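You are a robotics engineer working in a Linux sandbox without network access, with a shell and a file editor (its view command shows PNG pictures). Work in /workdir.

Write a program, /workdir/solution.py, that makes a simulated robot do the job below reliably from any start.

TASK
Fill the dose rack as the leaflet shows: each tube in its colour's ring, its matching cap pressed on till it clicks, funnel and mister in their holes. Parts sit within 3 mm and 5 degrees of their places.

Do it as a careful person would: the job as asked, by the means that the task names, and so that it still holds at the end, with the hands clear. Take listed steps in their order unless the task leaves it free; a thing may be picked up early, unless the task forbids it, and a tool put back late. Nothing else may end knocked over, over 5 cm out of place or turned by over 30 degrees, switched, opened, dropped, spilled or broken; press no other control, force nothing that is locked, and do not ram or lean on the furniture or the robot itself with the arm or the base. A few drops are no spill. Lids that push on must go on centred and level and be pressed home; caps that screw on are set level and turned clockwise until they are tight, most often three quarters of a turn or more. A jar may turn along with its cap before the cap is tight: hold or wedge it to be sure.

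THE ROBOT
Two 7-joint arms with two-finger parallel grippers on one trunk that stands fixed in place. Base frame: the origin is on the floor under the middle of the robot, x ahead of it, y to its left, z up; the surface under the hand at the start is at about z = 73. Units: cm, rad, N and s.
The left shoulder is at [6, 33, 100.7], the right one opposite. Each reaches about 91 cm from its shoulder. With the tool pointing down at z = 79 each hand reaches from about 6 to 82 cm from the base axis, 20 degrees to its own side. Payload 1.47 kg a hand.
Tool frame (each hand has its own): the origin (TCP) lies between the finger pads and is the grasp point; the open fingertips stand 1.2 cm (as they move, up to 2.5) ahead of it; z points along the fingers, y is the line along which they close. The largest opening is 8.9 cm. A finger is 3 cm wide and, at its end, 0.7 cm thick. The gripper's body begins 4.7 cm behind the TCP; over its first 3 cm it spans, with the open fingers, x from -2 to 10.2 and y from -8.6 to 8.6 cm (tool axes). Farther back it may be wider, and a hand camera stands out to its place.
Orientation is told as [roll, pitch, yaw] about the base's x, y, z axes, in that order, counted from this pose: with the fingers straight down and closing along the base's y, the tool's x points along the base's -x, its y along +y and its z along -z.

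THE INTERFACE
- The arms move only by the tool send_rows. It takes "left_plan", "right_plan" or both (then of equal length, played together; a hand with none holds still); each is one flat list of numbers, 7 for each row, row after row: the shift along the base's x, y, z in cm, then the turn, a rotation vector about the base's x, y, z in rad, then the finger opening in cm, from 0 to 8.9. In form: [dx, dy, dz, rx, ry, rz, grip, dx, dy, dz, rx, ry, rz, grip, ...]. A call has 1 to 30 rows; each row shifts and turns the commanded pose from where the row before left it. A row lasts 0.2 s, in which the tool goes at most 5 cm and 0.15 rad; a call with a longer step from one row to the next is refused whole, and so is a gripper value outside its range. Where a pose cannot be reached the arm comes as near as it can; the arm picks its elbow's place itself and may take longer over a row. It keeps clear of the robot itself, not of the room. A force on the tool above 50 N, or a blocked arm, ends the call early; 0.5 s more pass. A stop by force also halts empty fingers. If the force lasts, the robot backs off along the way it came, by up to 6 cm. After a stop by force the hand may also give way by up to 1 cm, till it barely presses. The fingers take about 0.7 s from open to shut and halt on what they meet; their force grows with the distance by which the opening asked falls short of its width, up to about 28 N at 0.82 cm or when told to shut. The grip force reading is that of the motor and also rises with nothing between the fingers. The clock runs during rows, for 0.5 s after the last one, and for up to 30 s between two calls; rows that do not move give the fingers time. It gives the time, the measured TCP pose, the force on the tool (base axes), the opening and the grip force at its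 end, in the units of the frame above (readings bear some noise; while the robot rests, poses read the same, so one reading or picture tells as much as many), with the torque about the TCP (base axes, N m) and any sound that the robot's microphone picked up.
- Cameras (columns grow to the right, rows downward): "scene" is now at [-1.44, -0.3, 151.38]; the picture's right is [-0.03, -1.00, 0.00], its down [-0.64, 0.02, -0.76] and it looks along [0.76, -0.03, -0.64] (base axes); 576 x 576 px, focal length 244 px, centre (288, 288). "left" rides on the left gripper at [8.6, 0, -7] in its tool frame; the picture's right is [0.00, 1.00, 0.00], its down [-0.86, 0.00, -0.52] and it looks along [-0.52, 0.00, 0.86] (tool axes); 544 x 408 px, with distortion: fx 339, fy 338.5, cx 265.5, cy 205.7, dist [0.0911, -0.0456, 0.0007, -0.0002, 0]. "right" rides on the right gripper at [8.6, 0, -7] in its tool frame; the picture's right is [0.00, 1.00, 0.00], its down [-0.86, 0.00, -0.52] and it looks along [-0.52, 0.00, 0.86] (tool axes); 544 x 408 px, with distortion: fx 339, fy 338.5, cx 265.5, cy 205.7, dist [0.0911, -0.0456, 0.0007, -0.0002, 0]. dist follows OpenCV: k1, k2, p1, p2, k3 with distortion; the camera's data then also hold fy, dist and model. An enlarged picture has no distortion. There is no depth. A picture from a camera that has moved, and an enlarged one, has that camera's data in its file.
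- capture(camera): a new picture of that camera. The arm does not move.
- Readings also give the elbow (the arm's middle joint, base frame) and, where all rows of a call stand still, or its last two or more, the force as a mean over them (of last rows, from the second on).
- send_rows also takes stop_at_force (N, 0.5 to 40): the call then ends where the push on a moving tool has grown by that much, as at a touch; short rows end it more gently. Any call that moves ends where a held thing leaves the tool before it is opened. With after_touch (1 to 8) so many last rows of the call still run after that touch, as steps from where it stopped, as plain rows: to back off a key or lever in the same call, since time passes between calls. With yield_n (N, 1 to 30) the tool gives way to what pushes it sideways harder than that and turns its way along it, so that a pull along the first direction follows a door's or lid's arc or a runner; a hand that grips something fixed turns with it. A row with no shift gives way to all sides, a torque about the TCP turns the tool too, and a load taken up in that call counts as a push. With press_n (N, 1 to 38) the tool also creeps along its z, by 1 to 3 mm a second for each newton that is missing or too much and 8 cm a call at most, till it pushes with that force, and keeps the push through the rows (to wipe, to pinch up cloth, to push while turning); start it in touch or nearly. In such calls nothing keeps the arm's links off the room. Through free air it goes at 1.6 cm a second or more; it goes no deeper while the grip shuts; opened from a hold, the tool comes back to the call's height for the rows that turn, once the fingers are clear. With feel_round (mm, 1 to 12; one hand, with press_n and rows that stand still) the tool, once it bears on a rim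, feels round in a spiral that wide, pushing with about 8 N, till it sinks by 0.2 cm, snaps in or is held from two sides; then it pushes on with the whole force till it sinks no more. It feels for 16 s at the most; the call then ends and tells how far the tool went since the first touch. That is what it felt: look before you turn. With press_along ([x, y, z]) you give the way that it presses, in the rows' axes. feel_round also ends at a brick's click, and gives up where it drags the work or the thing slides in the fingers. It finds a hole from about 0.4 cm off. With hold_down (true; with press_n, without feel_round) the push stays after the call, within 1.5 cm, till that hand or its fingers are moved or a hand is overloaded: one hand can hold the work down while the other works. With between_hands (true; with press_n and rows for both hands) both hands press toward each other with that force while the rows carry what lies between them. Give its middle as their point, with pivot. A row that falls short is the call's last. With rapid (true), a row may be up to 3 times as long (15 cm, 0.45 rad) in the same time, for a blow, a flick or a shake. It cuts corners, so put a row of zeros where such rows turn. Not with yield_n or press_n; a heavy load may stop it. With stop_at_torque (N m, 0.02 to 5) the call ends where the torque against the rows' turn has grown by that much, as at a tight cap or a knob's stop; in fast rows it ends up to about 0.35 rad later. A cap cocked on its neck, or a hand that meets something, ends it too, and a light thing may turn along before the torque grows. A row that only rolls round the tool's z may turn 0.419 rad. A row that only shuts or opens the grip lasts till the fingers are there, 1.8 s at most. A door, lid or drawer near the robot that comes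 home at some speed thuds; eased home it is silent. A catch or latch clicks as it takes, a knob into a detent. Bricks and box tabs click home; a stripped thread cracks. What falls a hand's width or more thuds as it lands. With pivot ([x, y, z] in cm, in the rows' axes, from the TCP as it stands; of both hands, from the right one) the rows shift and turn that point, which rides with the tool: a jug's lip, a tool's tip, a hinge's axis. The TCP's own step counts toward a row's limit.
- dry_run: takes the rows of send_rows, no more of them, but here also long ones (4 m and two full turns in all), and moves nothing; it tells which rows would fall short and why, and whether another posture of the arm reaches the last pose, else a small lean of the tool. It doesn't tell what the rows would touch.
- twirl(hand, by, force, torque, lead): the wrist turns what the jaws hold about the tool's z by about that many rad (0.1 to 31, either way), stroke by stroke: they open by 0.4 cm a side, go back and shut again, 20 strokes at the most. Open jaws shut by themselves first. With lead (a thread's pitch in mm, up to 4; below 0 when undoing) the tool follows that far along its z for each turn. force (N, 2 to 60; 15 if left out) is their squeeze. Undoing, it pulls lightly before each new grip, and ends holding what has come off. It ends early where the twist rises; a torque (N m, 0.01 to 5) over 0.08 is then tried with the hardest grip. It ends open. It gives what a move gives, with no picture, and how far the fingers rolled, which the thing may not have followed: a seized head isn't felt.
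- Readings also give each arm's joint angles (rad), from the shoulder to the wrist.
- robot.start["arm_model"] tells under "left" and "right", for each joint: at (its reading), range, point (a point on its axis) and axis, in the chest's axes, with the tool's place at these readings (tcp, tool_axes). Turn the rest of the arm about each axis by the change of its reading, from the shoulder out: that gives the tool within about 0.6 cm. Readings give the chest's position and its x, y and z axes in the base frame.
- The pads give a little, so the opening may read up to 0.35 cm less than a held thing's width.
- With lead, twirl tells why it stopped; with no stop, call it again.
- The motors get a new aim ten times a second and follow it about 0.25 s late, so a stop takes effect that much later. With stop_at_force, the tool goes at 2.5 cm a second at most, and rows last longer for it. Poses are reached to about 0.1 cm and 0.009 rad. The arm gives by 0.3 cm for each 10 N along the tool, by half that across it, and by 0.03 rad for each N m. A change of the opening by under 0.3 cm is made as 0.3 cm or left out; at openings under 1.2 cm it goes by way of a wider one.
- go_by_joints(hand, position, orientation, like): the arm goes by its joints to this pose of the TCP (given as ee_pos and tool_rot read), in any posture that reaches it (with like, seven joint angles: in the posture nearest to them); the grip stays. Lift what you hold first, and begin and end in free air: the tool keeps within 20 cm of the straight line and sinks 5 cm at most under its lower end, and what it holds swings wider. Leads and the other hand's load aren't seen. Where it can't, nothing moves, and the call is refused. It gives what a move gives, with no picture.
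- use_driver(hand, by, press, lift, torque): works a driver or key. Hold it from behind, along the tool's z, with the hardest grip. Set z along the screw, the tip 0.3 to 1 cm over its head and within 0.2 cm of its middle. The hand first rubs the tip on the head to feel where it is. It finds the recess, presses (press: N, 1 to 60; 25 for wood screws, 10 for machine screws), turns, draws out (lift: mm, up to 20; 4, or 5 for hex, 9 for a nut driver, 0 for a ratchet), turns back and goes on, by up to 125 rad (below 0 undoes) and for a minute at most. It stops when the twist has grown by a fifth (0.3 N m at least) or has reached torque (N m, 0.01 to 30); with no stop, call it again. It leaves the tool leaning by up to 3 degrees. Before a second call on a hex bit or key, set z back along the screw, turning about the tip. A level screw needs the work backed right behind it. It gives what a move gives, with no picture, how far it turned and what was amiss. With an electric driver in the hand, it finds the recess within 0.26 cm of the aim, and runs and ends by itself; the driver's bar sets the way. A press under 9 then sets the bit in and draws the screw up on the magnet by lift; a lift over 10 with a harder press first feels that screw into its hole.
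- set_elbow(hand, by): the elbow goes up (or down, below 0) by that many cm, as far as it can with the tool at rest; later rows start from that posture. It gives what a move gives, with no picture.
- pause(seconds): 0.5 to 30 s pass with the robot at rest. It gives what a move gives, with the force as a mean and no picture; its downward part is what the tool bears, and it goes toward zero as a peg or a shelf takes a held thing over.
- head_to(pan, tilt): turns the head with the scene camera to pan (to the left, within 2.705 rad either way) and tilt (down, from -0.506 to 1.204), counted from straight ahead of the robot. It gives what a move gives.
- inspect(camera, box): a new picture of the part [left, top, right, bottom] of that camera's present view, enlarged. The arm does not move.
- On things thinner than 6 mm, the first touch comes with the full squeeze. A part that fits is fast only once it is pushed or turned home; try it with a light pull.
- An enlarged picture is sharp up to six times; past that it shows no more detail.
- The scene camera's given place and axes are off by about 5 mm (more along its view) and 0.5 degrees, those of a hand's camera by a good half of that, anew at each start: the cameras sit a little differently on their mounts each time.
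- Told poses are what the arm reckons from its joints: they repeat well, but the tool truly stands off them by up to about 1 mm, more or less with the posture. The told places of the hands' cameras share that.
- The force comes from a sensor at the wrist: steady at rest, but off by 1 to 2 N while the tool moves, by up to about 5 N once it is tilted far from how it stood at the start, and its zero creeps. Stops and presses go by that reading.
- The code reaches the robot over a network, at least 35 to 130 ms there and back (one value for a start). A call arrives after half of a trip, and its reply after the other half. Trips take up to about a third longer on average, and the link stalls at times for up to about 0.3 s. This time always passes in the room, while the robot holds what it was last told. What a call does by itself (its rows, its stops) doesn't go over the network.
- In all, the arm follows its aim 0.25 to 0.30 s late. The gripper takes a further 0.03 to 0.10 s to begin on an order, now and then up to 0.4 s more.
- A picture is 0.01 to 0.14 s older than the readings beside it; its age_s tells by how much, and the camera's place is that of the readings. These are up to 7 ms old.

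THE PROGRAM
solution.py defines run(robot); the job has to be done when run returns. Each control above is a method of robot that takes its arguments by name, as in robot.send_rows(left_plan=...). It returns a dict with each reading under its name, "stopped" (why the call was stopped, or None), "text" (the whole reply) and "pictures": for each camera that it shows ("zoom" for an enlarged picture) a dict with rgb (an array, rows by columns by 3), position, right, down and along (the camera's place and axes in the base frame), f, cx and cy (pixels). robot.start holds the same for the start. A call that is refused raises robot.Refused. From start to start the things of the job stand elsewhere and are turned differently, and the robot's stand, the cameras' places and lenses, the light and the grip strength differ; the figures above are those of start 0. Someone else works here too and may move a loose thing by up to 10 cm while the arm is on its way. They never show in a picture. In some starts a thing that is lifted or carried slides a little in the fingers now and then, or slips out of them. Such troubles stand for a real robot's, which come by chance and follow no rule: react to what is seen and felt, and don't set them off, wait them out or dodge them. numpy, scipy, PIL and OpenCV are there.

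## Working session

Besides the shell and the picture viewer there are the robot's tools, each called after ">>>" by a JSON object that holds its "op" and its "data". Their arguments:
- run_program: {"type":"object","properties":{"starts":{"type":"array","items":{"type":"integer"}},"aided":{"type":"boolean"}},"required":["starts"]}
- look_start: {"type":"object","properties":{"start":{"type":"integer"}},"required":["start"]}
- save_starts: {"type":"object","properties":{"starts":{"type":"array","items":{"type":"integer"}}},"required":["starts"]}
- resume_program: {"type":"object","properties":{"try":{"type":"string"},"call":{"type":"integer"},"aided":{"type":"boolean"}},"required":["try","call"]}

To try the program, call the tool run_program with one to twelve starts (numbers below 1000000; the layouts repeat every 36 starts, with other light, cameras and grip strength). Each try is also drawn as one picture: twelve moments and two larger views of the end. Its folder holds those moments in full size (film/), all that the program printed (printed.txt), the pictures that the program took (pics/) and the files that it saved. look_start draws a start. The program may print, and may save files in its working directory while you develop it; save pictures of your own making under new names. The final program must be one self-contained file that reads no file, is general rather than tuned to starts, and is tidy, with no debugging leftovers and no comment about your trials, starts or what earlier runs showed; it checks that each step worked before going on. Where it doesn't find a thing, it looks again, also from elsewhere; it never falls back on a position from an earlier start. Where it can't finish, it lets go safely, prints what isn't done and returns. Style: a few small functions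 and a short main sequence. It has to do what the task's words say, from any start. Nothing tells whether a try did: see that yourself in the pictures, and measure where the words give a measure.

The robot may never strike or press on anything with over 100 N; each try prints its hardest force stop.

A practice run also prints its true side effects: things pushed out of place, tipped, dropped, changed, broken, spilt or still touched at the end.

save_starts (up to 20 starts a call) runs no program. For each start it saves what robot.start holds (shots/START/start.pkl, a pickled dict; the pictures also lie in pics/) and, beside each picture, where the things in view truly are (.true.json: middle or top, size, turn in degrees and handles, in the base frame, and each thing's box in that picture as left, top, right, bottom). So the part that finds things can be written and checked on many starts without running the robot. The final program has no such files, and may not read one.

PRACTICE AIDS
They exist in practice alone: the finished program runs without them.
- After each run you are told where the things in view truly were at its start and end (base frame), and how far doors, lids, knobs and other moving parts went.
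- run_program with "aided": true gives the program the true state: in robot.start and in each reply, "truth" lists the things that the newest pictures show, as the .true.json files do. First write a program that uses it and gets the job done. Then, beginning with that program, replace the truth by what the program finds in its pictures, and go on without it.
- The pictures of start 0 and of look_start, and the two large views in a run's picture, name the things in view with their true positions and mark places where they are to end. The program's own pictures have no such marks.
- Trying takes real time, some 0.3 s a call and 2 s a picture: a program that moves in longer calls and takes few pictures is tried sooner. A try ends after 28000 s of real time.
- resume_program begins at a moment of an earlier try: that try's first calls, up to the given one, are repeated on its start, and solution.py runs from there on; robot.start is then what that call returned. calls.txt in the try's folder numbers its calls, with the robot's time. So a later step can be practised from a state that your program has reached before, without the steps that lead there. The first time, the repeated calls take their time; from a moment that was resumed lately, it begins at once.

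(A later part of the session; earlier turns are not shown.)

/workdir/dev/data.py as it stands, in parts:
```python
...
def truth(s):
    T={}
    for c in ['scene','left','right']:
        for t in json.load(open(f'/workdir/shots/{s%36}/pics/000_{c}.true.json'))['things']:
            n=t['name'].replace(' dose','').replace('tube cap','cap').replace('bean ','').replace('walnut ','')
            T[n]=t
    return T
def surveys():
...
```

View /workdir/mine/m.png

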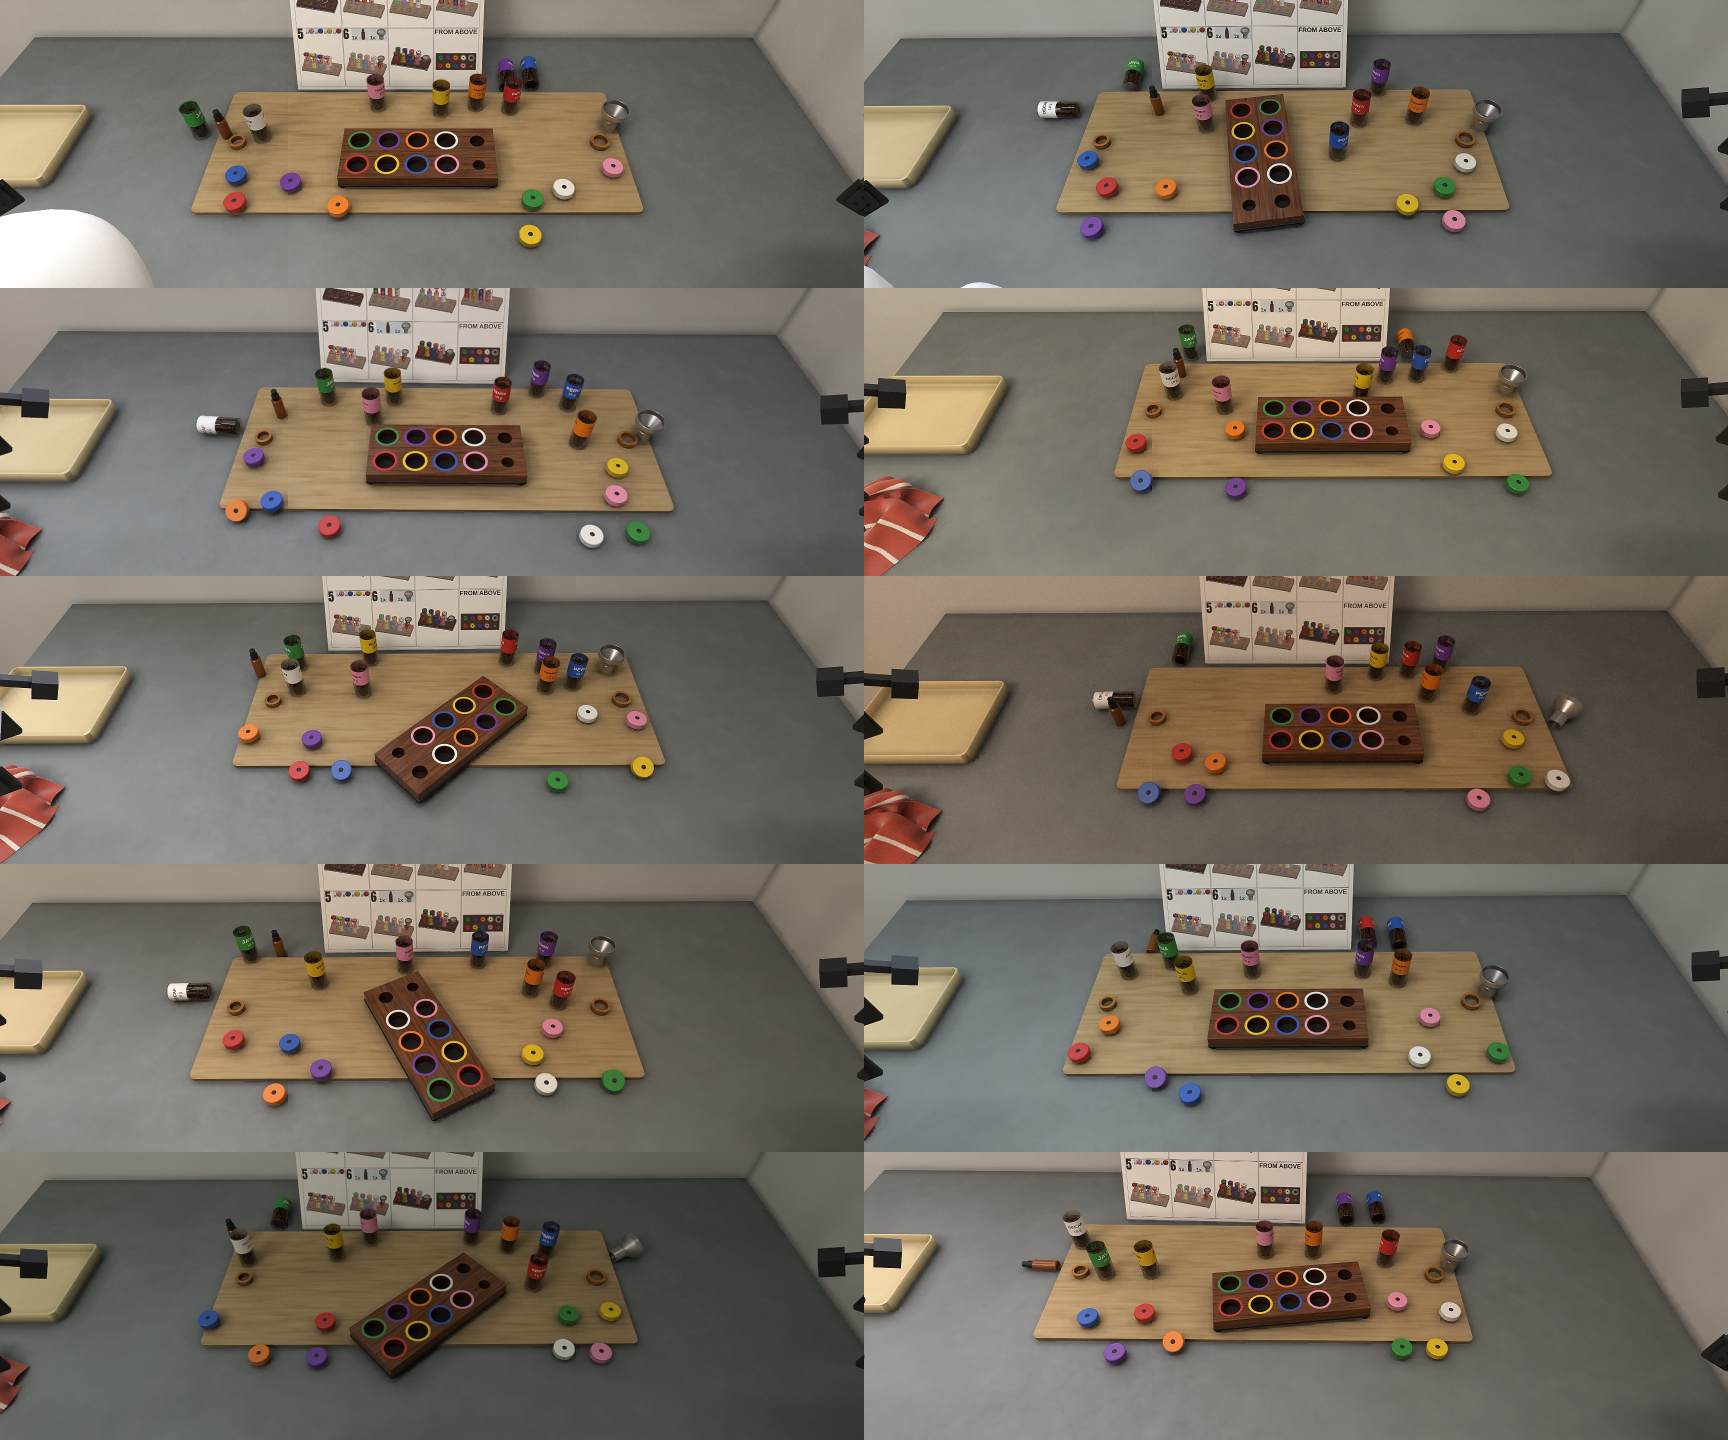

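```bash
cd /workdir; ls; echo ------; cat src/10_motion.py; echo -----; cat /tmp/head.py; echo ----; cat dev/data.py; echo ---; cat solution.py
```

```text
dev
mine
pics
runs
shots
solution.py
src
start0
------
# ---------------------------------------------------------------- geometry

def unit(v):
    return v / np.maximum(np.linalg.norm(v, axis=-1, keepdims=True), 1e-9)


def turn(rotvec):
    return Rotation.from_rotvec(rotvec).as_matrix()


def wrap(angle):
    return (angle + np.pi) % (2 * np.pi) - np.pi


def frame(position, rotation=np.eye(3)):
    pose = np.eye(4)
    pose[:3, :3], pose[:3, 3] = rotation, position
    return pose


def axis_frame(foot, axis):
    """A frame with its z along the axis and its y level."""
    level = np.cross(UP, axis)
    y = unit(level if np.linalg.norm(level) > 1e-6 else np.array([0., 1, 0]))
    return frame(foot, np.column_stack([np.cross(y, axis), y, axis]))


def apply(pose, points):
    return np.asarray(points) @ pose[:3, :3].T + pose[:3, 3]


def shifted(pose, by):
    return frame(pose[:3, 3] + by, pose[:3, :3])


def angle_between(a, b):
    return np.arccos(np.clip(np.sum(a * b, axis=-1), -1, 1))


def swing(a, b):
    """The rotation vector of the smallest turn from direction a to b."""
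    return unit(np.cross(a, b)) * angle_between(a, b)[..., None]


def box_points(xs, ys, zs, step=100.):
    """Points on the faces of a box; by default only its corners."""
    ticks = [np.linspace(a, b, int(np.ceil(abs(b - a) / step)) + 1) for a, b in (xs, ys, zs)]
    grid = np.stack(np.meshgrid(*ticks), -1).reshape(-1, 3)
    return grid[((grid == grid.min(0)) | (grid == grid.max(0))).any(1)]


def circle(radius, z, count):
    a = (np.arange(count) + .5) * 2 * np.pi / count
    return np.column_stack([radius * np.cos(a), radius * np.sin(a), np.full(count, float(z))])


# ---------------------------------------------------------------- arms

def tool_frame(position, lean, yaw):
    """The tool turned by yaw from the fingers-down pose, then leant by a rotation vector."""
    return frame(position, turn(lean) @ turn(yaw * UP) @ FINGERS_DOWN)


def lean_and_yaw(pose):
    lean = swing(-UP, pose[:3, 2])
    y = turn(-lean) @ pose[:3, 1]
    return lean, np.arctan2(-y[0], y[1])


def fingertip(opening):
    """How far the fingertips stand ahead of the TCP."""
    return np.interp(opening, [2.2, 3.6, 4.6, 5.5, 7, 8.9], [2.5, 2.44, 2.35, 2.2, 1.9, 1.25])


class Arm:
    """One arm, moved in straight lines with the wrist kept off its end stop."""

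    def __init__(self, robot, readings, side):
        self.robot, self.readings, self.side = robot, readings, side
        self.sign = 1 if side == "left" else -1
        self.shoulder = SHOULDER * [1, self.sign, 1]
        self.grip = min(self.opening, WIDE)
        self.sounds = ""

    @property
    def pose(self):
        angles = self.readings[self.side + "_tool_rot"]
        rotation = Rotation.from_euler("xyz", angles).as_matrix() @ FINGERS_DOWN
        return frame(self.readings[self.side + "_ee_pos"], rotation)

    @property
    def opening(self):
        return self.readings[self.side + "_opening"]

    @property
    def force(self):
        return np.array(self.readings[self.side + "_ft_force"])

    def bearing(self, position):
        away = position - self.shoulder
        return np.arctan2(away[..., 1], away[..., 0])

    def wound_yaw(self, pose):
        """The yaw of a pose, counted so that the wrist gets there without passing its stop."""
        middle = self.bearing(pose[:3, 3]) + np.pi
        return middle + wrap(lean_and_yaw(pose)[1] - middle)

    def present_yaw(self):
        joint = self.readings[self.side + "_joint angles"][6]
        rough = self.bearing(self.pose[:3, 3]) + np.pi + self.sign * joint
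        return rough + wrap(lean_and_yaw(self.pose)[1] - rough)

    def rows(self, poses, speed, unwind):
        """Rows through the poses, each leg eased in and out; the wrist unwinds on leg `unwind`."""
        last, yaw, rows = self.pose, self.present_yaw(), []
        for leg, goal in enumerate(poses):
            lean, goal_yaw = lean_and_yaw(goal)
            goal_yaw = self.wound_yaw(goal) if leg == unwind else yaw + wrap(goal_yaw - yaw)
            a, b = np.r_[last[:3, 3], lean_and_yaw(last)[0], yaw], np.r_[goal[:3, 3], lean, goal_yaw]
            angle = np.linalg.norm((b - a)[3:6]) * 1.15 + abs(b[6] - a[6])
            count = int(max(np.linalg.norm((b - a)[:3]) / speed, angle / .145)) + 1
            steps = np.r_[.5, np.ones(count - 1), .5] if count > 1 else np.ones(1)
            for share in np.cumsum(steps) / steps.sum():
                v = a + share * (b - a)
                pose = tool_frame(v[:3], v[3:6], v[6])
                rotvec = Rotation.from_matrix(pose[:3, :3] @ last[:3, :3].T).as_rotvec()
                rows.append([*(pose - last)[:3, 3], *rotvec, self.grip])
                last = pose
            yaw = goal_yaw
        return np.array(rows)

    def send(self, rows, **options):
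        """Plays rows; gives the reason for a stop, or None."""
        self.sounds = ""
        for first in range(0, len(rows), 30):
            plan = {self.side + "_plan": np.ravel(rows[first:first + 30]).tolist()}
            reply = self.robot.send_rows(**plan, **options)
            self.readings.update(reply)
            self.sounds += reply.get("heard") or ""
            if reply["stopped"]:
                return reply["stopped"]
        return None

    def move(self, *poses, speed=4.5, unwind=None, **options):
        return self.send(self.rows(poses, speed, unwind), **options)

        self.grip = opening
        self.send([[0, 0, 0, 0, 0, 0, opening]])

    def park_pose(self):
        position = PARK * [1, self.sign, 1]
        wound = self.present_yaw() - self.bearing(self.pose[:3, 3])
        return tool_frame(position, np.zeros(3), self.bearing(position) + np.clip(wound, 1.4, 4.9))

-----
import cv2, pickle
import numpy as np
from scipy.spatial.transform import Rotation
UP=np.array([0.,0,1]); FINGERS_DOWN=np.diag([-1.,1,-1]); SHOULDER=np.array([6,33,100.7]); WIDE=8.9; PARK=np.array([32.,54,102])
----
import pickle,glob,json,numpy as np
def truth(s):
    T={}
    for c in ['scene','left','right']:
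        for t in json.load(open(f'/workdir/shots/{s%36}/pics/000_{c}.true.json'))['things']:
            n=t['name'].replace(' dose','').replace('tube cap','cap').replace('bean ','').replace('walnut ','')
            T[n]=t
    return T
def surveys():
    out={}
    for f in sorted(glob.glob('/workdir/runs/00[78]_start*/survey.pkl')):
        s=int(f.split('start')[1].split('/')[0]); L,st=pickle.load(open(f,'rb'))
        if '/007' in f:
            if s in(40,41,42,43): continue
            p=dict(L[0]); p['rgb']=np.hstack([L[0]['rgb'][:,:494],L[1]['rgb'][:,:494],L[2]['rgb']])
        else:
            p=dict(L[0]); p['rgb']=np.hstack([l['rgb'] for l in L])
        out[s]=p
    return out
---
import cv2, pickle
import numpy as np
from scipy.spatial.transform import Rotation
UP=np.array([0.,0,1]); FINGERS_DOWN=np.diag([-1.,1,-1]); SHOULDER=np.array([6,33,100.7]); WIDE=8.9; PARK=np.array([32.,54,102])
# ---------------------------------------------------------------- geometry

def unit(v):
    return v / np.maximum(np.linalg.norm(v, axis=-1, keepdims=True), 1e-9)


def turn(rotvec):
    return Rotation.from_rotvec(rotvec).as_matrix()


def wrap(angle):
    return (angle + np.pi) % (2 * np.pi) - np.pi


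def frame(position, rotation=np.eye(3)):
    pose = np.eye(4)
    pose[:3, :3], pose[:3, 3] = rotation, position
    return pose


def axis_frame(foot, axis):
    """A frame with its z along the axis and its y level."""
    level = np.cross(UP, axis)
    y = unit(level if np.linalg.norm(level) > 1e-6 else np.array([0., 1, 0]))
    return frame(foot, np.column_stack([np.cross(y, axis), y, axis]))


def apply(pose, points):
    return np.asarray(points) @ pose[:3, :3].T + pose[:3, 3]


def shifted(pose, by):
    return frame(pose[:3, 3] + by, pose[:3, :3])


def angle_between(a, b):
    return np.arccos(np.clip(np.sum(a * b, axis=-1), -1, 1))


def swing(a, b):
    """The rotation vector of the smallest turn from direction a to b."""
    return unit(np.cross(a, b)) * angle_between(a, b)[..., None]


def box_points(xs, ys, zs, step=100.):
    """Points on the faces of a box; by default only its corners."""
    ticks = [np.linspace(a, b, int(np.ceil(abs(b - a) / step)) + 1) for a, b in (xs, ys, zs)]
    grid = np.stack(np.meshgrid(*ticks), -1).reshape(-1, 3)
    return grid[((grid == grid.min(0)) | (grid == grid.max(0))).any(1)]


def circle(radius, z, count):
    a = (np.arange(count) + .5) * 2 * np.pi / count
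    return np.column_stack([radius * np.cos(a), radius * np.sin(a), np.full(count, float(z))])


# ---------------------------------------------------------------- arms

def tool_frame(position, lean, yaw):
    """The tool turned by yaw from the fingers-down pose, then leant by a rotation vector."""
    return frame(position, turn(lean) @ turn(yaw * UP) @ FINGERS_DOWN)


def lean_and_yaw(pose):
    lean = swing(-UP, pose[:3, 2])
    y = turn(-lean) @ pose[:3, 1]
    return lean, np.arctan2(-y[0], y[1])


def fingertip(opening):
    """How far the fingertips stand ahead of the TCP."""
    return np.interp(opening, [2.2, 3.6, 4.6, 5.5, 7, 8.9], [2.5, 2.44, 2.35, 2.2, 1.9, 1.25])


class Arm:
    """One arm, moved in straight lines with the wrist kept off its end stop."""

    def __init__(self, robot, readings, side):
        self.robot, self.readings, self.side = robot, readings, side
        self.sign = 1 if side == "left" else -1
        self.shoulder = SHOULDER * [1, self.sign, 1]
        self.grip = min(self.opening, WIDE)
        self.sounds = ""

    @property
    def pose(self):
        angles = self.readings[self.side + "_tool_rot"]
        rotation = Rotation.from_euler("xyz", angles).as_matrix() @ FINGERS_DOWN
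        return frame(self.readings[self.side + "_ee_pos"], rotation)

    @property
    def opening(self):
        return self.readings[self.side + "_opening"]

    @property
    def force(self):
        return np.array(self.readings[self.side + "_ft_force"])

    def bearing(self, position):
        away = position - self.shoulder
        return np.arctan2(away[..., 1], away[..., 0])

    def wound_yaw(self, pose):
        """The yaw of a pose, counted so that the wrist gets there without passing its stop."""
        middle = self.bearing(pose[:3, 3]) + np.pi
        return middle + wrap(lean_and_yaw(pose)[1] - middle)

    def present_yaw(self):
        joint = self.readings[self.side + "_joint angles"][6]
        rough = self.bearing(self.pose[:3, 3]) + np.pi + self.sign * joint
        return rough + wrap(lean_and_yaw(self.pose)[1] - rough)

    def rows(self, poses, speed, unwind):
        """Rows through the poses, each leg eased in and out; the wrist unwinds on leg `unwind`."""
        last, yaw, rows = self.pose, self.present_yaw(), []
        for leg, goal in enumerate(poses):
            lean, goal_yaw = lean_and_yaw(goal)
            goal_yaw = self.wound_yaw(goal) if leg == unwind else yaw + wrap(goal_yaw - yaw)
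            a, b = np.r_[last[:3, 3], lean_and_yaw(last)[0], yaw], np.r_[goal[:3, 3], lean, goal_yaw]
            angle = np.linalg.norm((b - a)[3:6]) * 1.15 + abs(b[6] - a[6])
            count = int(max(np.linalg.norm((b - a)[:3]) / speed, angle / .145)) + 1
            steps = np.r_[.5, np.ones(count - 1), .5] if count > 1 else np.ones(1)
            for share in np.cumsum(steps) / steps.sum():
                v = a + share * (b - a)
                pose = tool_frame(v[:3], v[3:6], v[6])
                rotvec = Rotation.from_matrix(pose[:3, :3] @ last[:3, :3].T).as_rotvec()
                rows.append([*(pose - last)[:3, 3], *rotvec, self.grip])
                last = pose
            yaw = goal_yaw
        return np.array(rows)

    def send(self, rows, **options):
        """Plays rows; gives the reason for a stop, or None."""
        self.sounds = ""
        for first in range(0, len(rows), 30):
            plan = {self.side + "_plan": np.ravel(rows[first:first + 30]).tolist()}
            reply = self.robot.send_rows(**plan, **options)
            self.readings.update(reply)
            self.sounds += reply.get("heard") or ""
            if reply["stopped"]:
                return reply["stopped"]
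        return None

    def move(self, *poses, speed=4.5, unwind=None, **options):
        return self.send(self.rows(poses, speed, unwind), **options)

        self.grip = opening
        self.send([[0, 0, 0, 0, 0, 0, opening]])

    def park_pose(self):
        position = PARK * [1, self.sign, 1]
        wound = self.present_yaw() - self.bearing(self.pose[:3, 3])
        return tool_frame(position, np.zeros(3), self.bearing(position) + np.clip(wound, 1.4, 4.9))

def run(robot):
    st=dict(robot.start)
    for s in('left','right'):
        a=Arm(robot,st,s); a.move(a.park_pose(),unwind=0)
    st.update(robot.head_to(pan=0,tilt=.87))
    f=robot.start['pictures']['scene']['f']; n=int(.6*f); x0=288-3*n//2; y0=288-n//2
    L=[robot.inspect(camera='scene',box=[x0+i*n,y0,x0+i*n+n,y0+n])['pictures']['zoom'] for i in range(3)]
    pickle.dump((L,{k:v for k,v in st.items() if k!='pictures'}),open('survey.pkl','wb'))
```

```bash
cd /workdir; cat dev/lib0.py; cat dev/mont.py; ls runs; ls runs/008_start52 runs/008_start52/pics 2>/dev/null; ls mine | head -80; cat shots/0/pics/*scene*.true.json | head -120
```

```text
import numpy as np, time, cv2, pickle
from scipy.spatial.transform import Rotation as Rot
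R0=np.diag([-1.,1,-1])
def rpy(r=0,p=0,y=0): return Rot.from_euler('xyz',[r,p,y]).as_matrix()@R0
class Bot:
    def __init__(s,robot):
        s.r=robot; s.st=dict(robot.start); s.g={h:s.st[h+'_opening'] for h in('left','right')}; s.n=0
    def upd(s,r):
        s.st.update(r); return r
    def pose(s,h): return np.array(s.st[h+'_ee_pos']),rpy(*s.st[h+'_tool_rot'])
    def move(s,h,p=None,R=None,g=None,v=4.,w=.14,**kw):
        p0,Ra=s.pose(h)
        p=p0 if p is None else np.array(p,float); R=Ra if R is None else R
        if g is not None: s.g[h]=g
        d=p-p0; rv=Rot.from_matrix(R@Ra.T).as_rotvec()
        n=int(max(1,np.ceil(np.linalg.norm(d)/v),np.ceil(np.linalg.norm(rv)/w)))
        row=[*(d/n),*(rv/n),min(8.9,s.g[h])]
        while n>0:
            k=min(n,30); n-=k
            r=s.upd(s.r.send_rows(**{h+'_plan':[float(x) for x in row]*k},**kw))
            if r['stopped']: print('stopped',r['stopped']); break
        return r
    def grip(s,h,g):
        s.g[h]=g
        return s.upd(s.r.send_rows(**{h+'_plan':[0,0,0,0,0,0,g]}))
    def show(s,h,tag=''):
        print(tag,h,s.st['time'],s.st[h+'_ee_pos'],s.st[h+'_tool_rot'],'F',s.st[h+'_ft_force'],'T',s.st[h+'_torque'],'o',s.st[h+'_opening'],s.st[h+'_grasp_force'],'q',s.st[h+'_joint angles'])
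    def zoom_at(s,cam,P,half):
        c=s.cam(cam); d=np.array(P)-c[0]; z=d@c[3]
        f,cx,cy=(244.5,288,288) if cam=='scene' else (339,265.5,205.7)
        u=cx+f*d@c[1]/z; v=cy+f*d@c[2]/z; w=f*half/z; k=1 if cam=='scene' else .75
        return s.r.inspect(camera=cam,box=[int(u-w),int(v-w*k),int(u+w),int(v+w*k)])
    def cam(s,h):
        if h=='scene':
            p=s.r.start['pictures']['scene']; return p['position'],p['right'],p['down'],p['along']
        p,R=s.pose(h)
        return p+R@[8.6,0,-7],R@[0,1,0],R@[-.8553,0,-.5182],R@[-.5182,0,.8553]
def look_R(pitch,yaw): return Rot.from_euler('yz',[pitch,yaw]).as_matrix()@R0
def look_pose(P,dist,R):
    al=R@[-.5182,0,.8553]
    return np.array(P)-dist*al-R@[8.6,0,-7]
import sys,glob
from PIL import Image,ImageDraw
out=sys.argv[1]; cols=int(sys.argv[2]); w=int(sys.argv[3]); fs=sys.argv[4:]
ims=[Image.open(f).convert('RGB') for f in fs]
h=int(max(i.height*w/i.width for i in ims))
M=Image.new('RGB',(cols*w,h*((len(ims)+cols-1)//cols)))
for k,(f,i) in enumerate(zip(fs,ims)):
    i=i.resize((w,int(i.height*w/i.width)),Image.LANCZOS); ImageDraw.Draw(i).text((3,3),f.split('/')[-1],fill=(255,255,0))
    M.paste(i,((k%cols)*w,(k//cols)*h))
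M.save(out)
003_start0
004_start0
005_start0
006_start0
007_start36
007_start37
007_start38
007_start39
007_start40
007_start41
007_start42
007_start43
007_start44
007_start45
007_start46
007_start47
008_start41
008_start43
008_start48
008_start49
008_start52
008_start53
008_start54
008_start55
008_start56
008_start57
008_start63
008_start64
runs/008_start52:
calls.txt
film
film.png
pics
printed.txt
solution.py
survey.pkl

runs/008_start52/pics:
000_left.json
000_left.png
000_right.json
000_right.png
000_scene.json
000_scene.png
005_zoom.json
005_zoom.png
006_zoom.json
006_zoom.png
007_zoom.json
007_zoom.png
m.png
ov0.png
ov1.png
ov2.png
{"time_s": 0.0, "things": [{"name": "walnut dose rack", "centre": [61.5, -7.5, 75.7], "size": [30.4, 12.8, 3.5], "yaw": -90.0, "tilt": 0, "foot_top_z": [74.0, 77.5], "box": [261, 315, 341, 347]}, {"name": "red dose tube", "centre": [75.4, -21.3, 78.2], "size": [3.6, 3.6, 8.4], "yaw": -72.0, "tilt": 0, "foot_top_z": [74.0, 82.4], "box": [325, 291, 334, 310]}, {"name": "yellow dose tube", "centre": [79.8, 4.7, 78.2], "size": [3.6, 3.6, 8.4], "yaw": 69.0, "tilt": 0, "foot_top_z": [74.0, 82.4], "box": [265, 286, 274, 305]}, {"name": "blue dose tube", "centre": [71.2, -29.6, 78.2], "size": [3.6, 3.6, 8.4], "yaw": -8.0, "tilt": 0, "foot_top_z": [74.0, 82.4], "box": [345, 303, 357, 317]}, {"name": "pink dose tube", "centre": [73.1, -9.5, 78.2], "size": [3.6, 3.6, 8.4], "yaw": 144.0, "tilt": 0, "foot_top_z": [74.0, 82.4], "box": [298, 295, 308, 314]}, {"name": "green dose tube", "centre": [70.5, 37.7, 77.2], "size": [3.6, 3.6, 8.4], "yaw": 19.0, "tilt": 0, "foot_top_z": [73.0, 81.4]}, {"name": "purple dose tube", "centre": [80.8, -30.4, 78.2], "size": [3.6, 3.6, 8.4], "yaw": 17.0, "tilt": 0, "foot_top_z": [74.0, 82.4]}, {"name": "orange dose tube",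 "centre": [63.2, -29.4, 78.2], "size": [3.6, 3.6, 8.4], "yaw": 104.0, "tilt": 0, "foot_top_z": [74.0, 82.4], "box": [349, 311, 362, 332]}, {"name": "white dose tube", "centre": [67.9, 17.5, 78.2], "size": [3.6, 3.6, 8.4], "yaw": 9.0, "tilt": 0, "foot_top_z": [74.0, 82.4], "box": [233, 307, 243, 325]}, {"name": "bean funnel", "centre": [63.1, -44.7, 76.8], "size": [5.5, 5.5, 5.7], "yaw": -113.0, "tilt": 0, "foot_top_z": [74.0, 79.7], "box": [386, 313, 402, 330]}, {"name": "bean mister", "centre": [77.2, 22.3, 77.8], "size": [2.2, 2.2, 7.6], "yaw": -73.0, "tilt": 0, "foot_top_z": [74.0, 81.6]}, {"name": "red tube cap", "centre": [50.5, 6.8, 75.0], "size": [3.8, 3.8, 2.0], "yaw": -96.0, "tilt": 0, "foot_top_z": [74.0, 76.0], "box": [257, 350, 268, 361]}, {"name": "yellow tube cap", "centre": [54.2, -29.0, 75.0], "size": [3.8, 3.8, 2.0], "yaw": -90.0, "tilt": 0, "foot_top_z": [74.0, 76.0], "box": [353, 340, 364, 350]}, {"name": "blue tube cap", "centre": [48.4, 21.9, 74.1], "size": [3.8, 3.8, 2.0], "yaw": 37.0, "tilt": 6, "foot_top_z": [72.9, 75.4], "box": [213, 358, 225, 369]}, {"name": "pink tube cap", "centre": [61.7, -36.5, 75.0], "size": [3.8, 3.8, 2.0], "yaw": -90.0, "tilt": 0, "foot_top_z": [74.0, 76.0], "box": [367, 324, 378, 334]}, {"name": "green tube cap", "centre": [47.4, -39.1, 74.0], "size": [3.8, 3.8, 2.0], "yaw": 97.0, "tilt": 0, "foot_top_z": [73.0, 75.0], "box": [385, 356, 397, 367]}]}
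```

```bash
cd /workdir; cat > /tmp/a.py <<'E'
import sys; sys.path.insert(0,'dev')
from data import *
from PIL import Image
S=surveys()
print(sorted(S))
for s in S: Image.fromarray(S[s]['rgb']).save(f'mine/sv{s}.png')
print({k:(v if k!='rgb' else v.shape) for k,v in S[52].items()})
E
python /tmp/a.py; python dev/mont.py mine/m.png 1 1728 mine/sv52.png mine/sv53.png mine/sv54.png; ls runs/004_start0/pics runs/006_start0/pics; nproc; free -g; python -c "import cv2,scipy,numpy;print(cv2.__version__,scipy.__version__,numpy.__version__)"; pip list 2>/dev/null | head -50
```

```text
[36, 37, 38, 39, 41, 43, 44, 45, 46, 47, 48, 49, 52, 53, 54, 55, 56, 57, 63, 64]
{'position': array([-2.2400e+00, -1.0000e-02,  1.4998e+02]), 'right': array([-9.e-04, -1.e+00,  0.e+00]), 'down': array([-7.631e-01,  7.000e-04, -6.463e-01]), 'along': array([ 6.463e-01, -6.000e-04, -7.631e-01]), 'f': 961.1, 'cx': 864.0, 'cy': 288.0, 'age_s': 0.051, 'rgb': (576, 1728, 3)}
runs/004_start0/pics:
000_left.json
000_left.png
000_right.json
000_right.png
000_scene.json
000_scene.png
003_right.json
003_right.png
004_zoom.json
004_zoom.png
005_zoom.json
005_zoom.png
006_zoom.json
006_zoom.png
009_zoom.json
009_zoom.png
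010_zoom.json
010_zoom.png
011_zoom.json
011_zoom.png
013_right.json
013_right.png
014_zoom.json
014_zoom.png
017_right.json
017_right.png
018_zoom.json
018_zoom.png
019_zoom.json
019_zoom.png
021_left.json
021_left.png
022_zoom.json
022_zoom.png

runs/006_start0/pics:
000_left.json
000_left.png
000_right.json
000_right.png
000_scene.json
000_scene.png
011_right.json
011_right.png
020_right.json
020_right.png
021_zoom.json
021_zoom.png
023_right.json
023_right.png
027_right.json
027_right.png
031_right.json
031_right.png
039_right.json
039_right.png
040_zoom.json
040_zoom.png
042_right.json
042_right.png
055_right.json
055_right.png
060_right.json
060_right.png
2
               total        used        free      shared  buff/cache   available
Mem:               3           0           3           0           0           3
Swap:              0           0           0
4.12.0 1.16.1 2.3.5
```

View /workdir/mine/m.png

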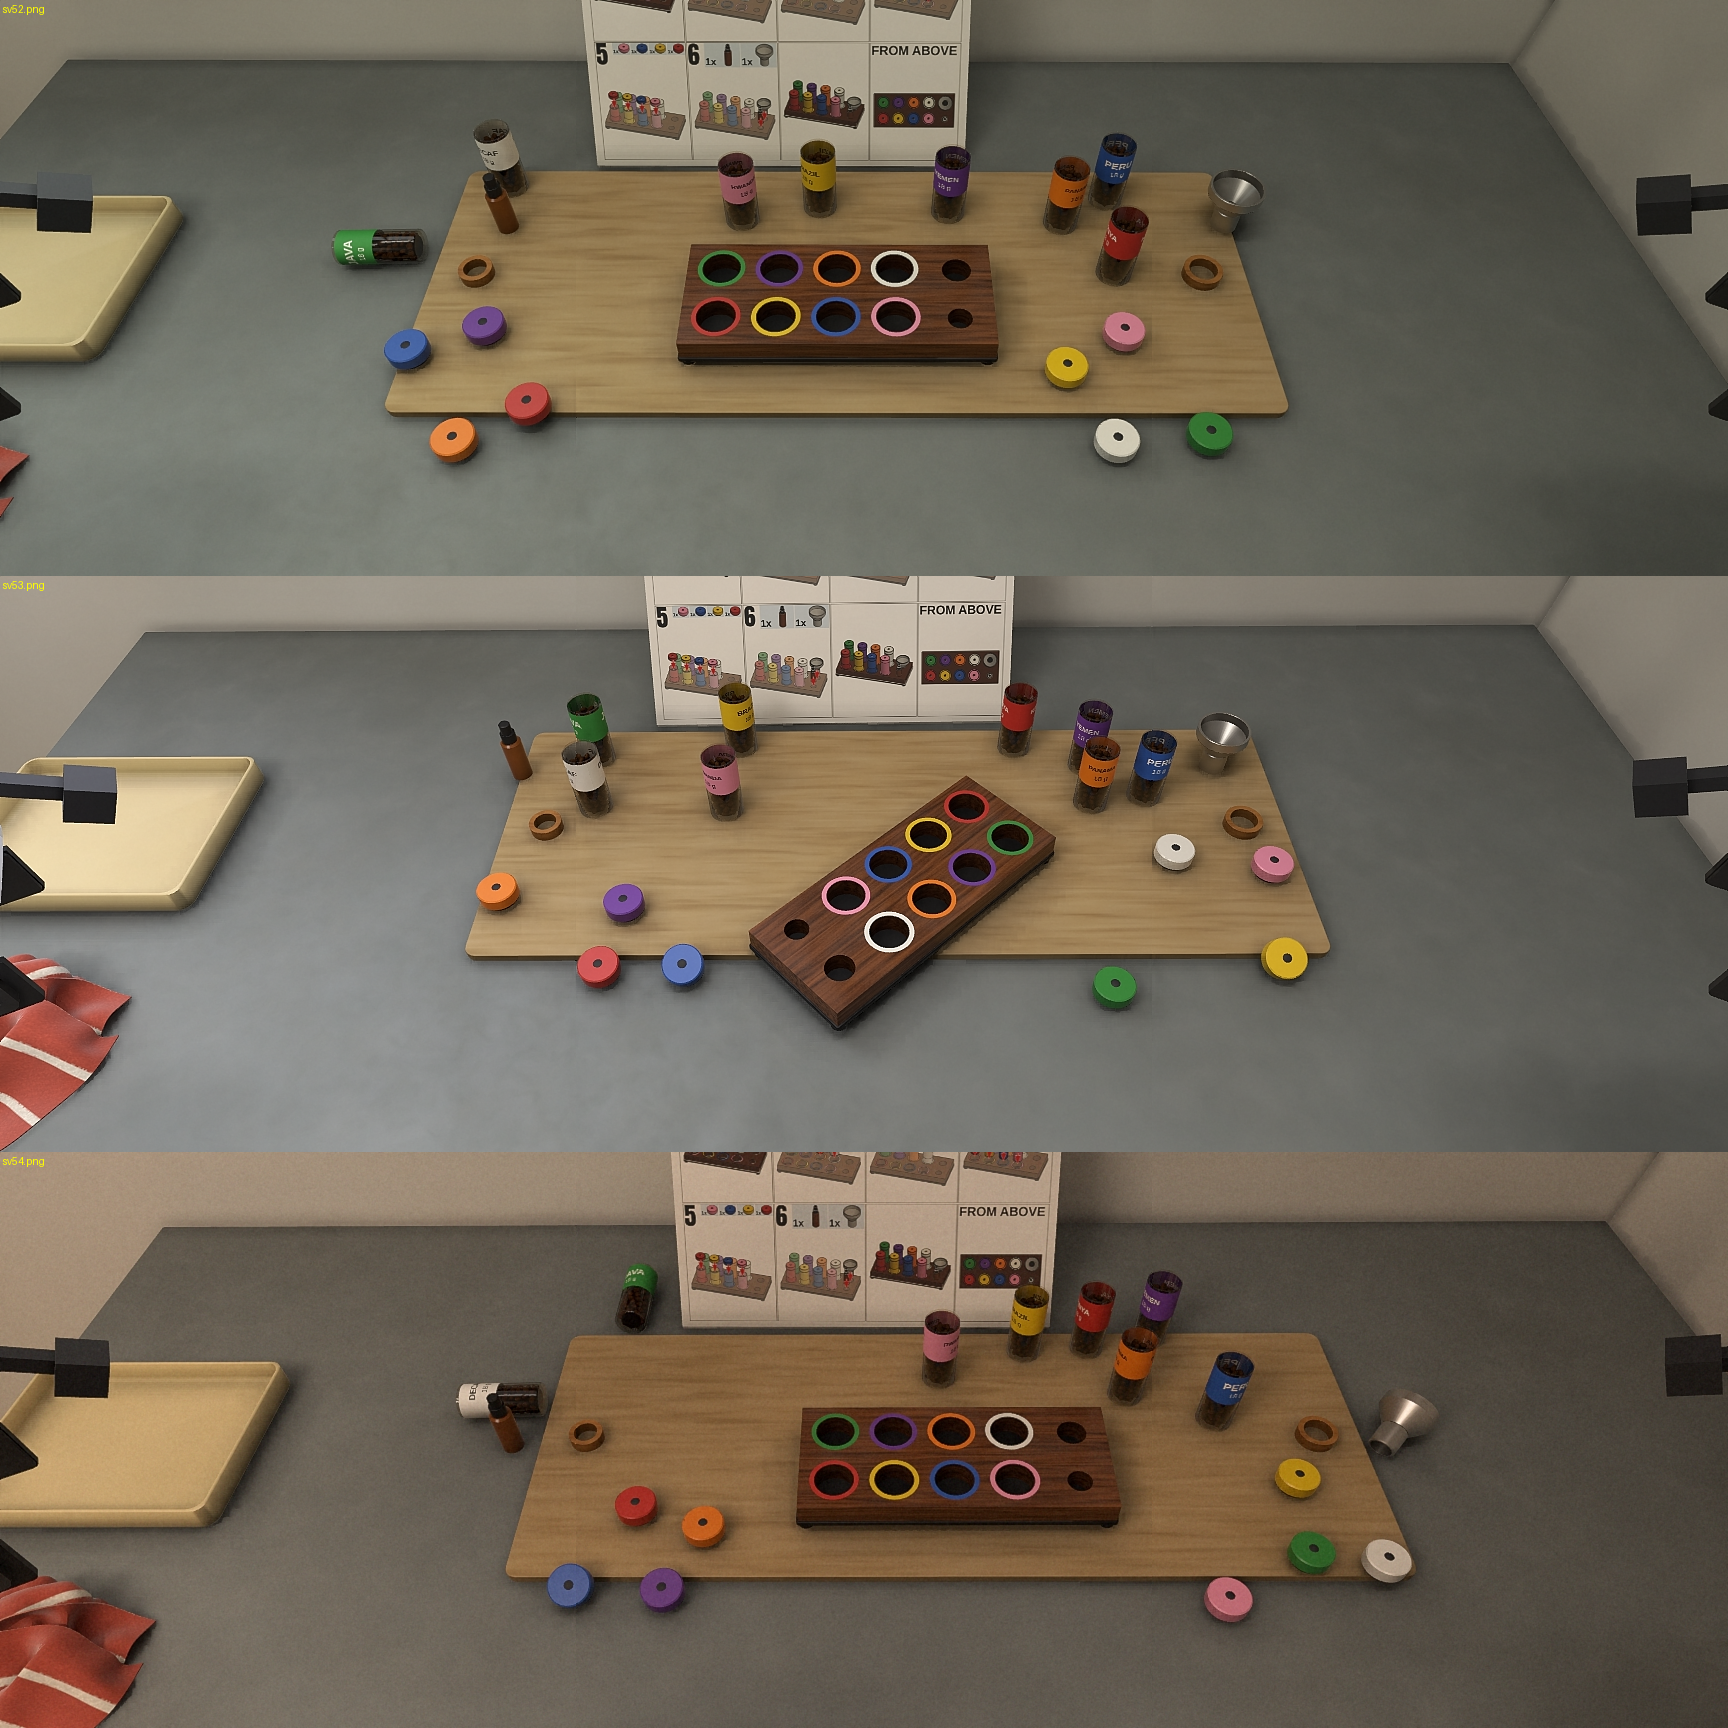

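```bash
cd /workdir; python dev/mont.py mine/m.png 4 430 runs/006_start0/pics/0{11,20,23,27,31,39,42,55}_right.png runs/006_start0/pics/0{21,40}_zoom.png runs/004_start0/pics/017_right.png runs/004_start0/pics/021_left.png; cat > /tmp/a.py <<'E'
import sys; sys.path.insert(0,'dev')
from data import *
for s in range(36):
    T=truth(s); r=T['rack']
    o=f"{s}: rack {r['centre'][:2]} yaw{r['yaw']:.0f} t{r['tilt']} |"
    for n,t in T.items():
        if n!='rack' and 'cap' not in n and t['tilt']>3: o+=f" {n.replace(' tube','')}({t['centre'][0]:.0f},{t['centre'][1]:.0f},{t['centre'][2]:.1f}) t{t['tilt']} y{t['yaw']:.0f};"
    print(o)
E
python /tmp/a.py
```

```text
0: rack [61.5, -7.5] yaw-90 t0 |
1: rack [54.8, -6.8] yaw174 t2 | mister(86,37,74.1) t90 y-92;
2: rack [51.5, -22.5] yaw0 t2 | funnel(52,-57,75.1) t73 y-60;
3: rack [56.5, -2.5] yaw-90 t0 |
4: rack [59.7, -14.7] yaw-163 t2 | mister(76,34,74.1) t90 y-179;
5: rack [56.5, 2.5] yaw-90 t0 | blue(82,-23,74.8) t90 y-2; purple(82,-17,74.8) t90 y86;
6: rack [55.8, 6.8] yaw-85 t0 | green(71,50,74.8) t90 y-178; funnel(75,-44,75.1) t72 y-177;
7: rack [56.5, 6.7] yaw-172 t2 | green(82,38,74.8) t90 y93; white(70,51,74.8) t90 y179;
8: rack [56.5, -12.5] yaw-90 t0 | white(64,35,74.8) t90 y-2;
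9: rack [56.5, -7.5] yaw-90 t0 |
10: rack [51.4, -13.8] yaw47 t0 |
11: rack [56.5, 2.5] yaw-90 t0 |
12: rack [56.5, -2.5] yaw-90 t0 | white(64,45,74.8) t90 y-3;
13: rack [61.5, -7.5] yaw-90 t0 | orange(88,-27,74.8) t90 y91;
14: rack [53.6, -9.0] yaw-92 t0 |
15: rack [49.7, -4.8] yaw1 t2 |
16: rack [56.5, 2.5] yaw-90 t0 | green(65,50,74.8) t90 y2;
17: rack [56.1, -3.7] yaw133 t0 |
18: rack [56.5, -7.5] yaw-90 t0 | green(82,28,74.8) t90 y-91; white(66,39,74.8) t90 y-178; funnel(62,-53,75.1) t72 y42;
19: rack [52.7, 1.2] yaw28 t2 | white(66,50,74.8) t90 y-178;
20: rack [56.5, 2.5] yaw-90 t0 | red(82,-16,74.8) t90 y0; blue(82,-22,74.8) t90 y0; mister(81,34,74.1) t90 y-90;
21: rack [50.1, -14.1] yaw4 t2 | purple(83,-40,74.8) t90 y88; mister(67,34,74.1) t90 y-177;
22: rack [53.2, 13.9] yaw1 t2 |
23: rack [56.5, 2.5] yaw-90 t0 |
24: rack [47.0, -23.4] yaw-3 t2 |
25: rack [56.5, 2.5] yaw-90 t0 | blue(82,-13,74.8) t90 y95;
26: rack [56.5, 2.5] yaw-90 t0 | funnel(59,-44,75.1) t72 y-39;
27: rack [56.7, 0.3] yaw-48 t0 | green(88,36,74.8) t90 y-87; funnel(74,-42,75.1) t72 y23;
28: rack [59.5, 0.8] yaw-83 t0 | blue(88,-20,74.8) t90 y92; purple(87,-12,74.8) t90 y-88; mister(69,54,74.1) t90 y-3;
29: rack [61.5, -12.5] yaw-90 t0 |
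30: rack [56.5, 2.5] yaw-90 t0 | green(65,51,74.8) t90 y3;
31: rack [60.9, -3.7] yaw2 t2 | green(74,41,74.8) t90 y-2; funnel(70,-54,75.1) t72 y142;
32: rack [61.5, -2.5] yaw-90 t0 |
33: rack [45.9, -10.5] yaw-93 t5 | purple(82,-21,74.8) t90 y-90;
34: rack [55.3, -7.2] yaw-60 t0 |
35: rack [54.1, -11.7] yaw-8 t2 |
```

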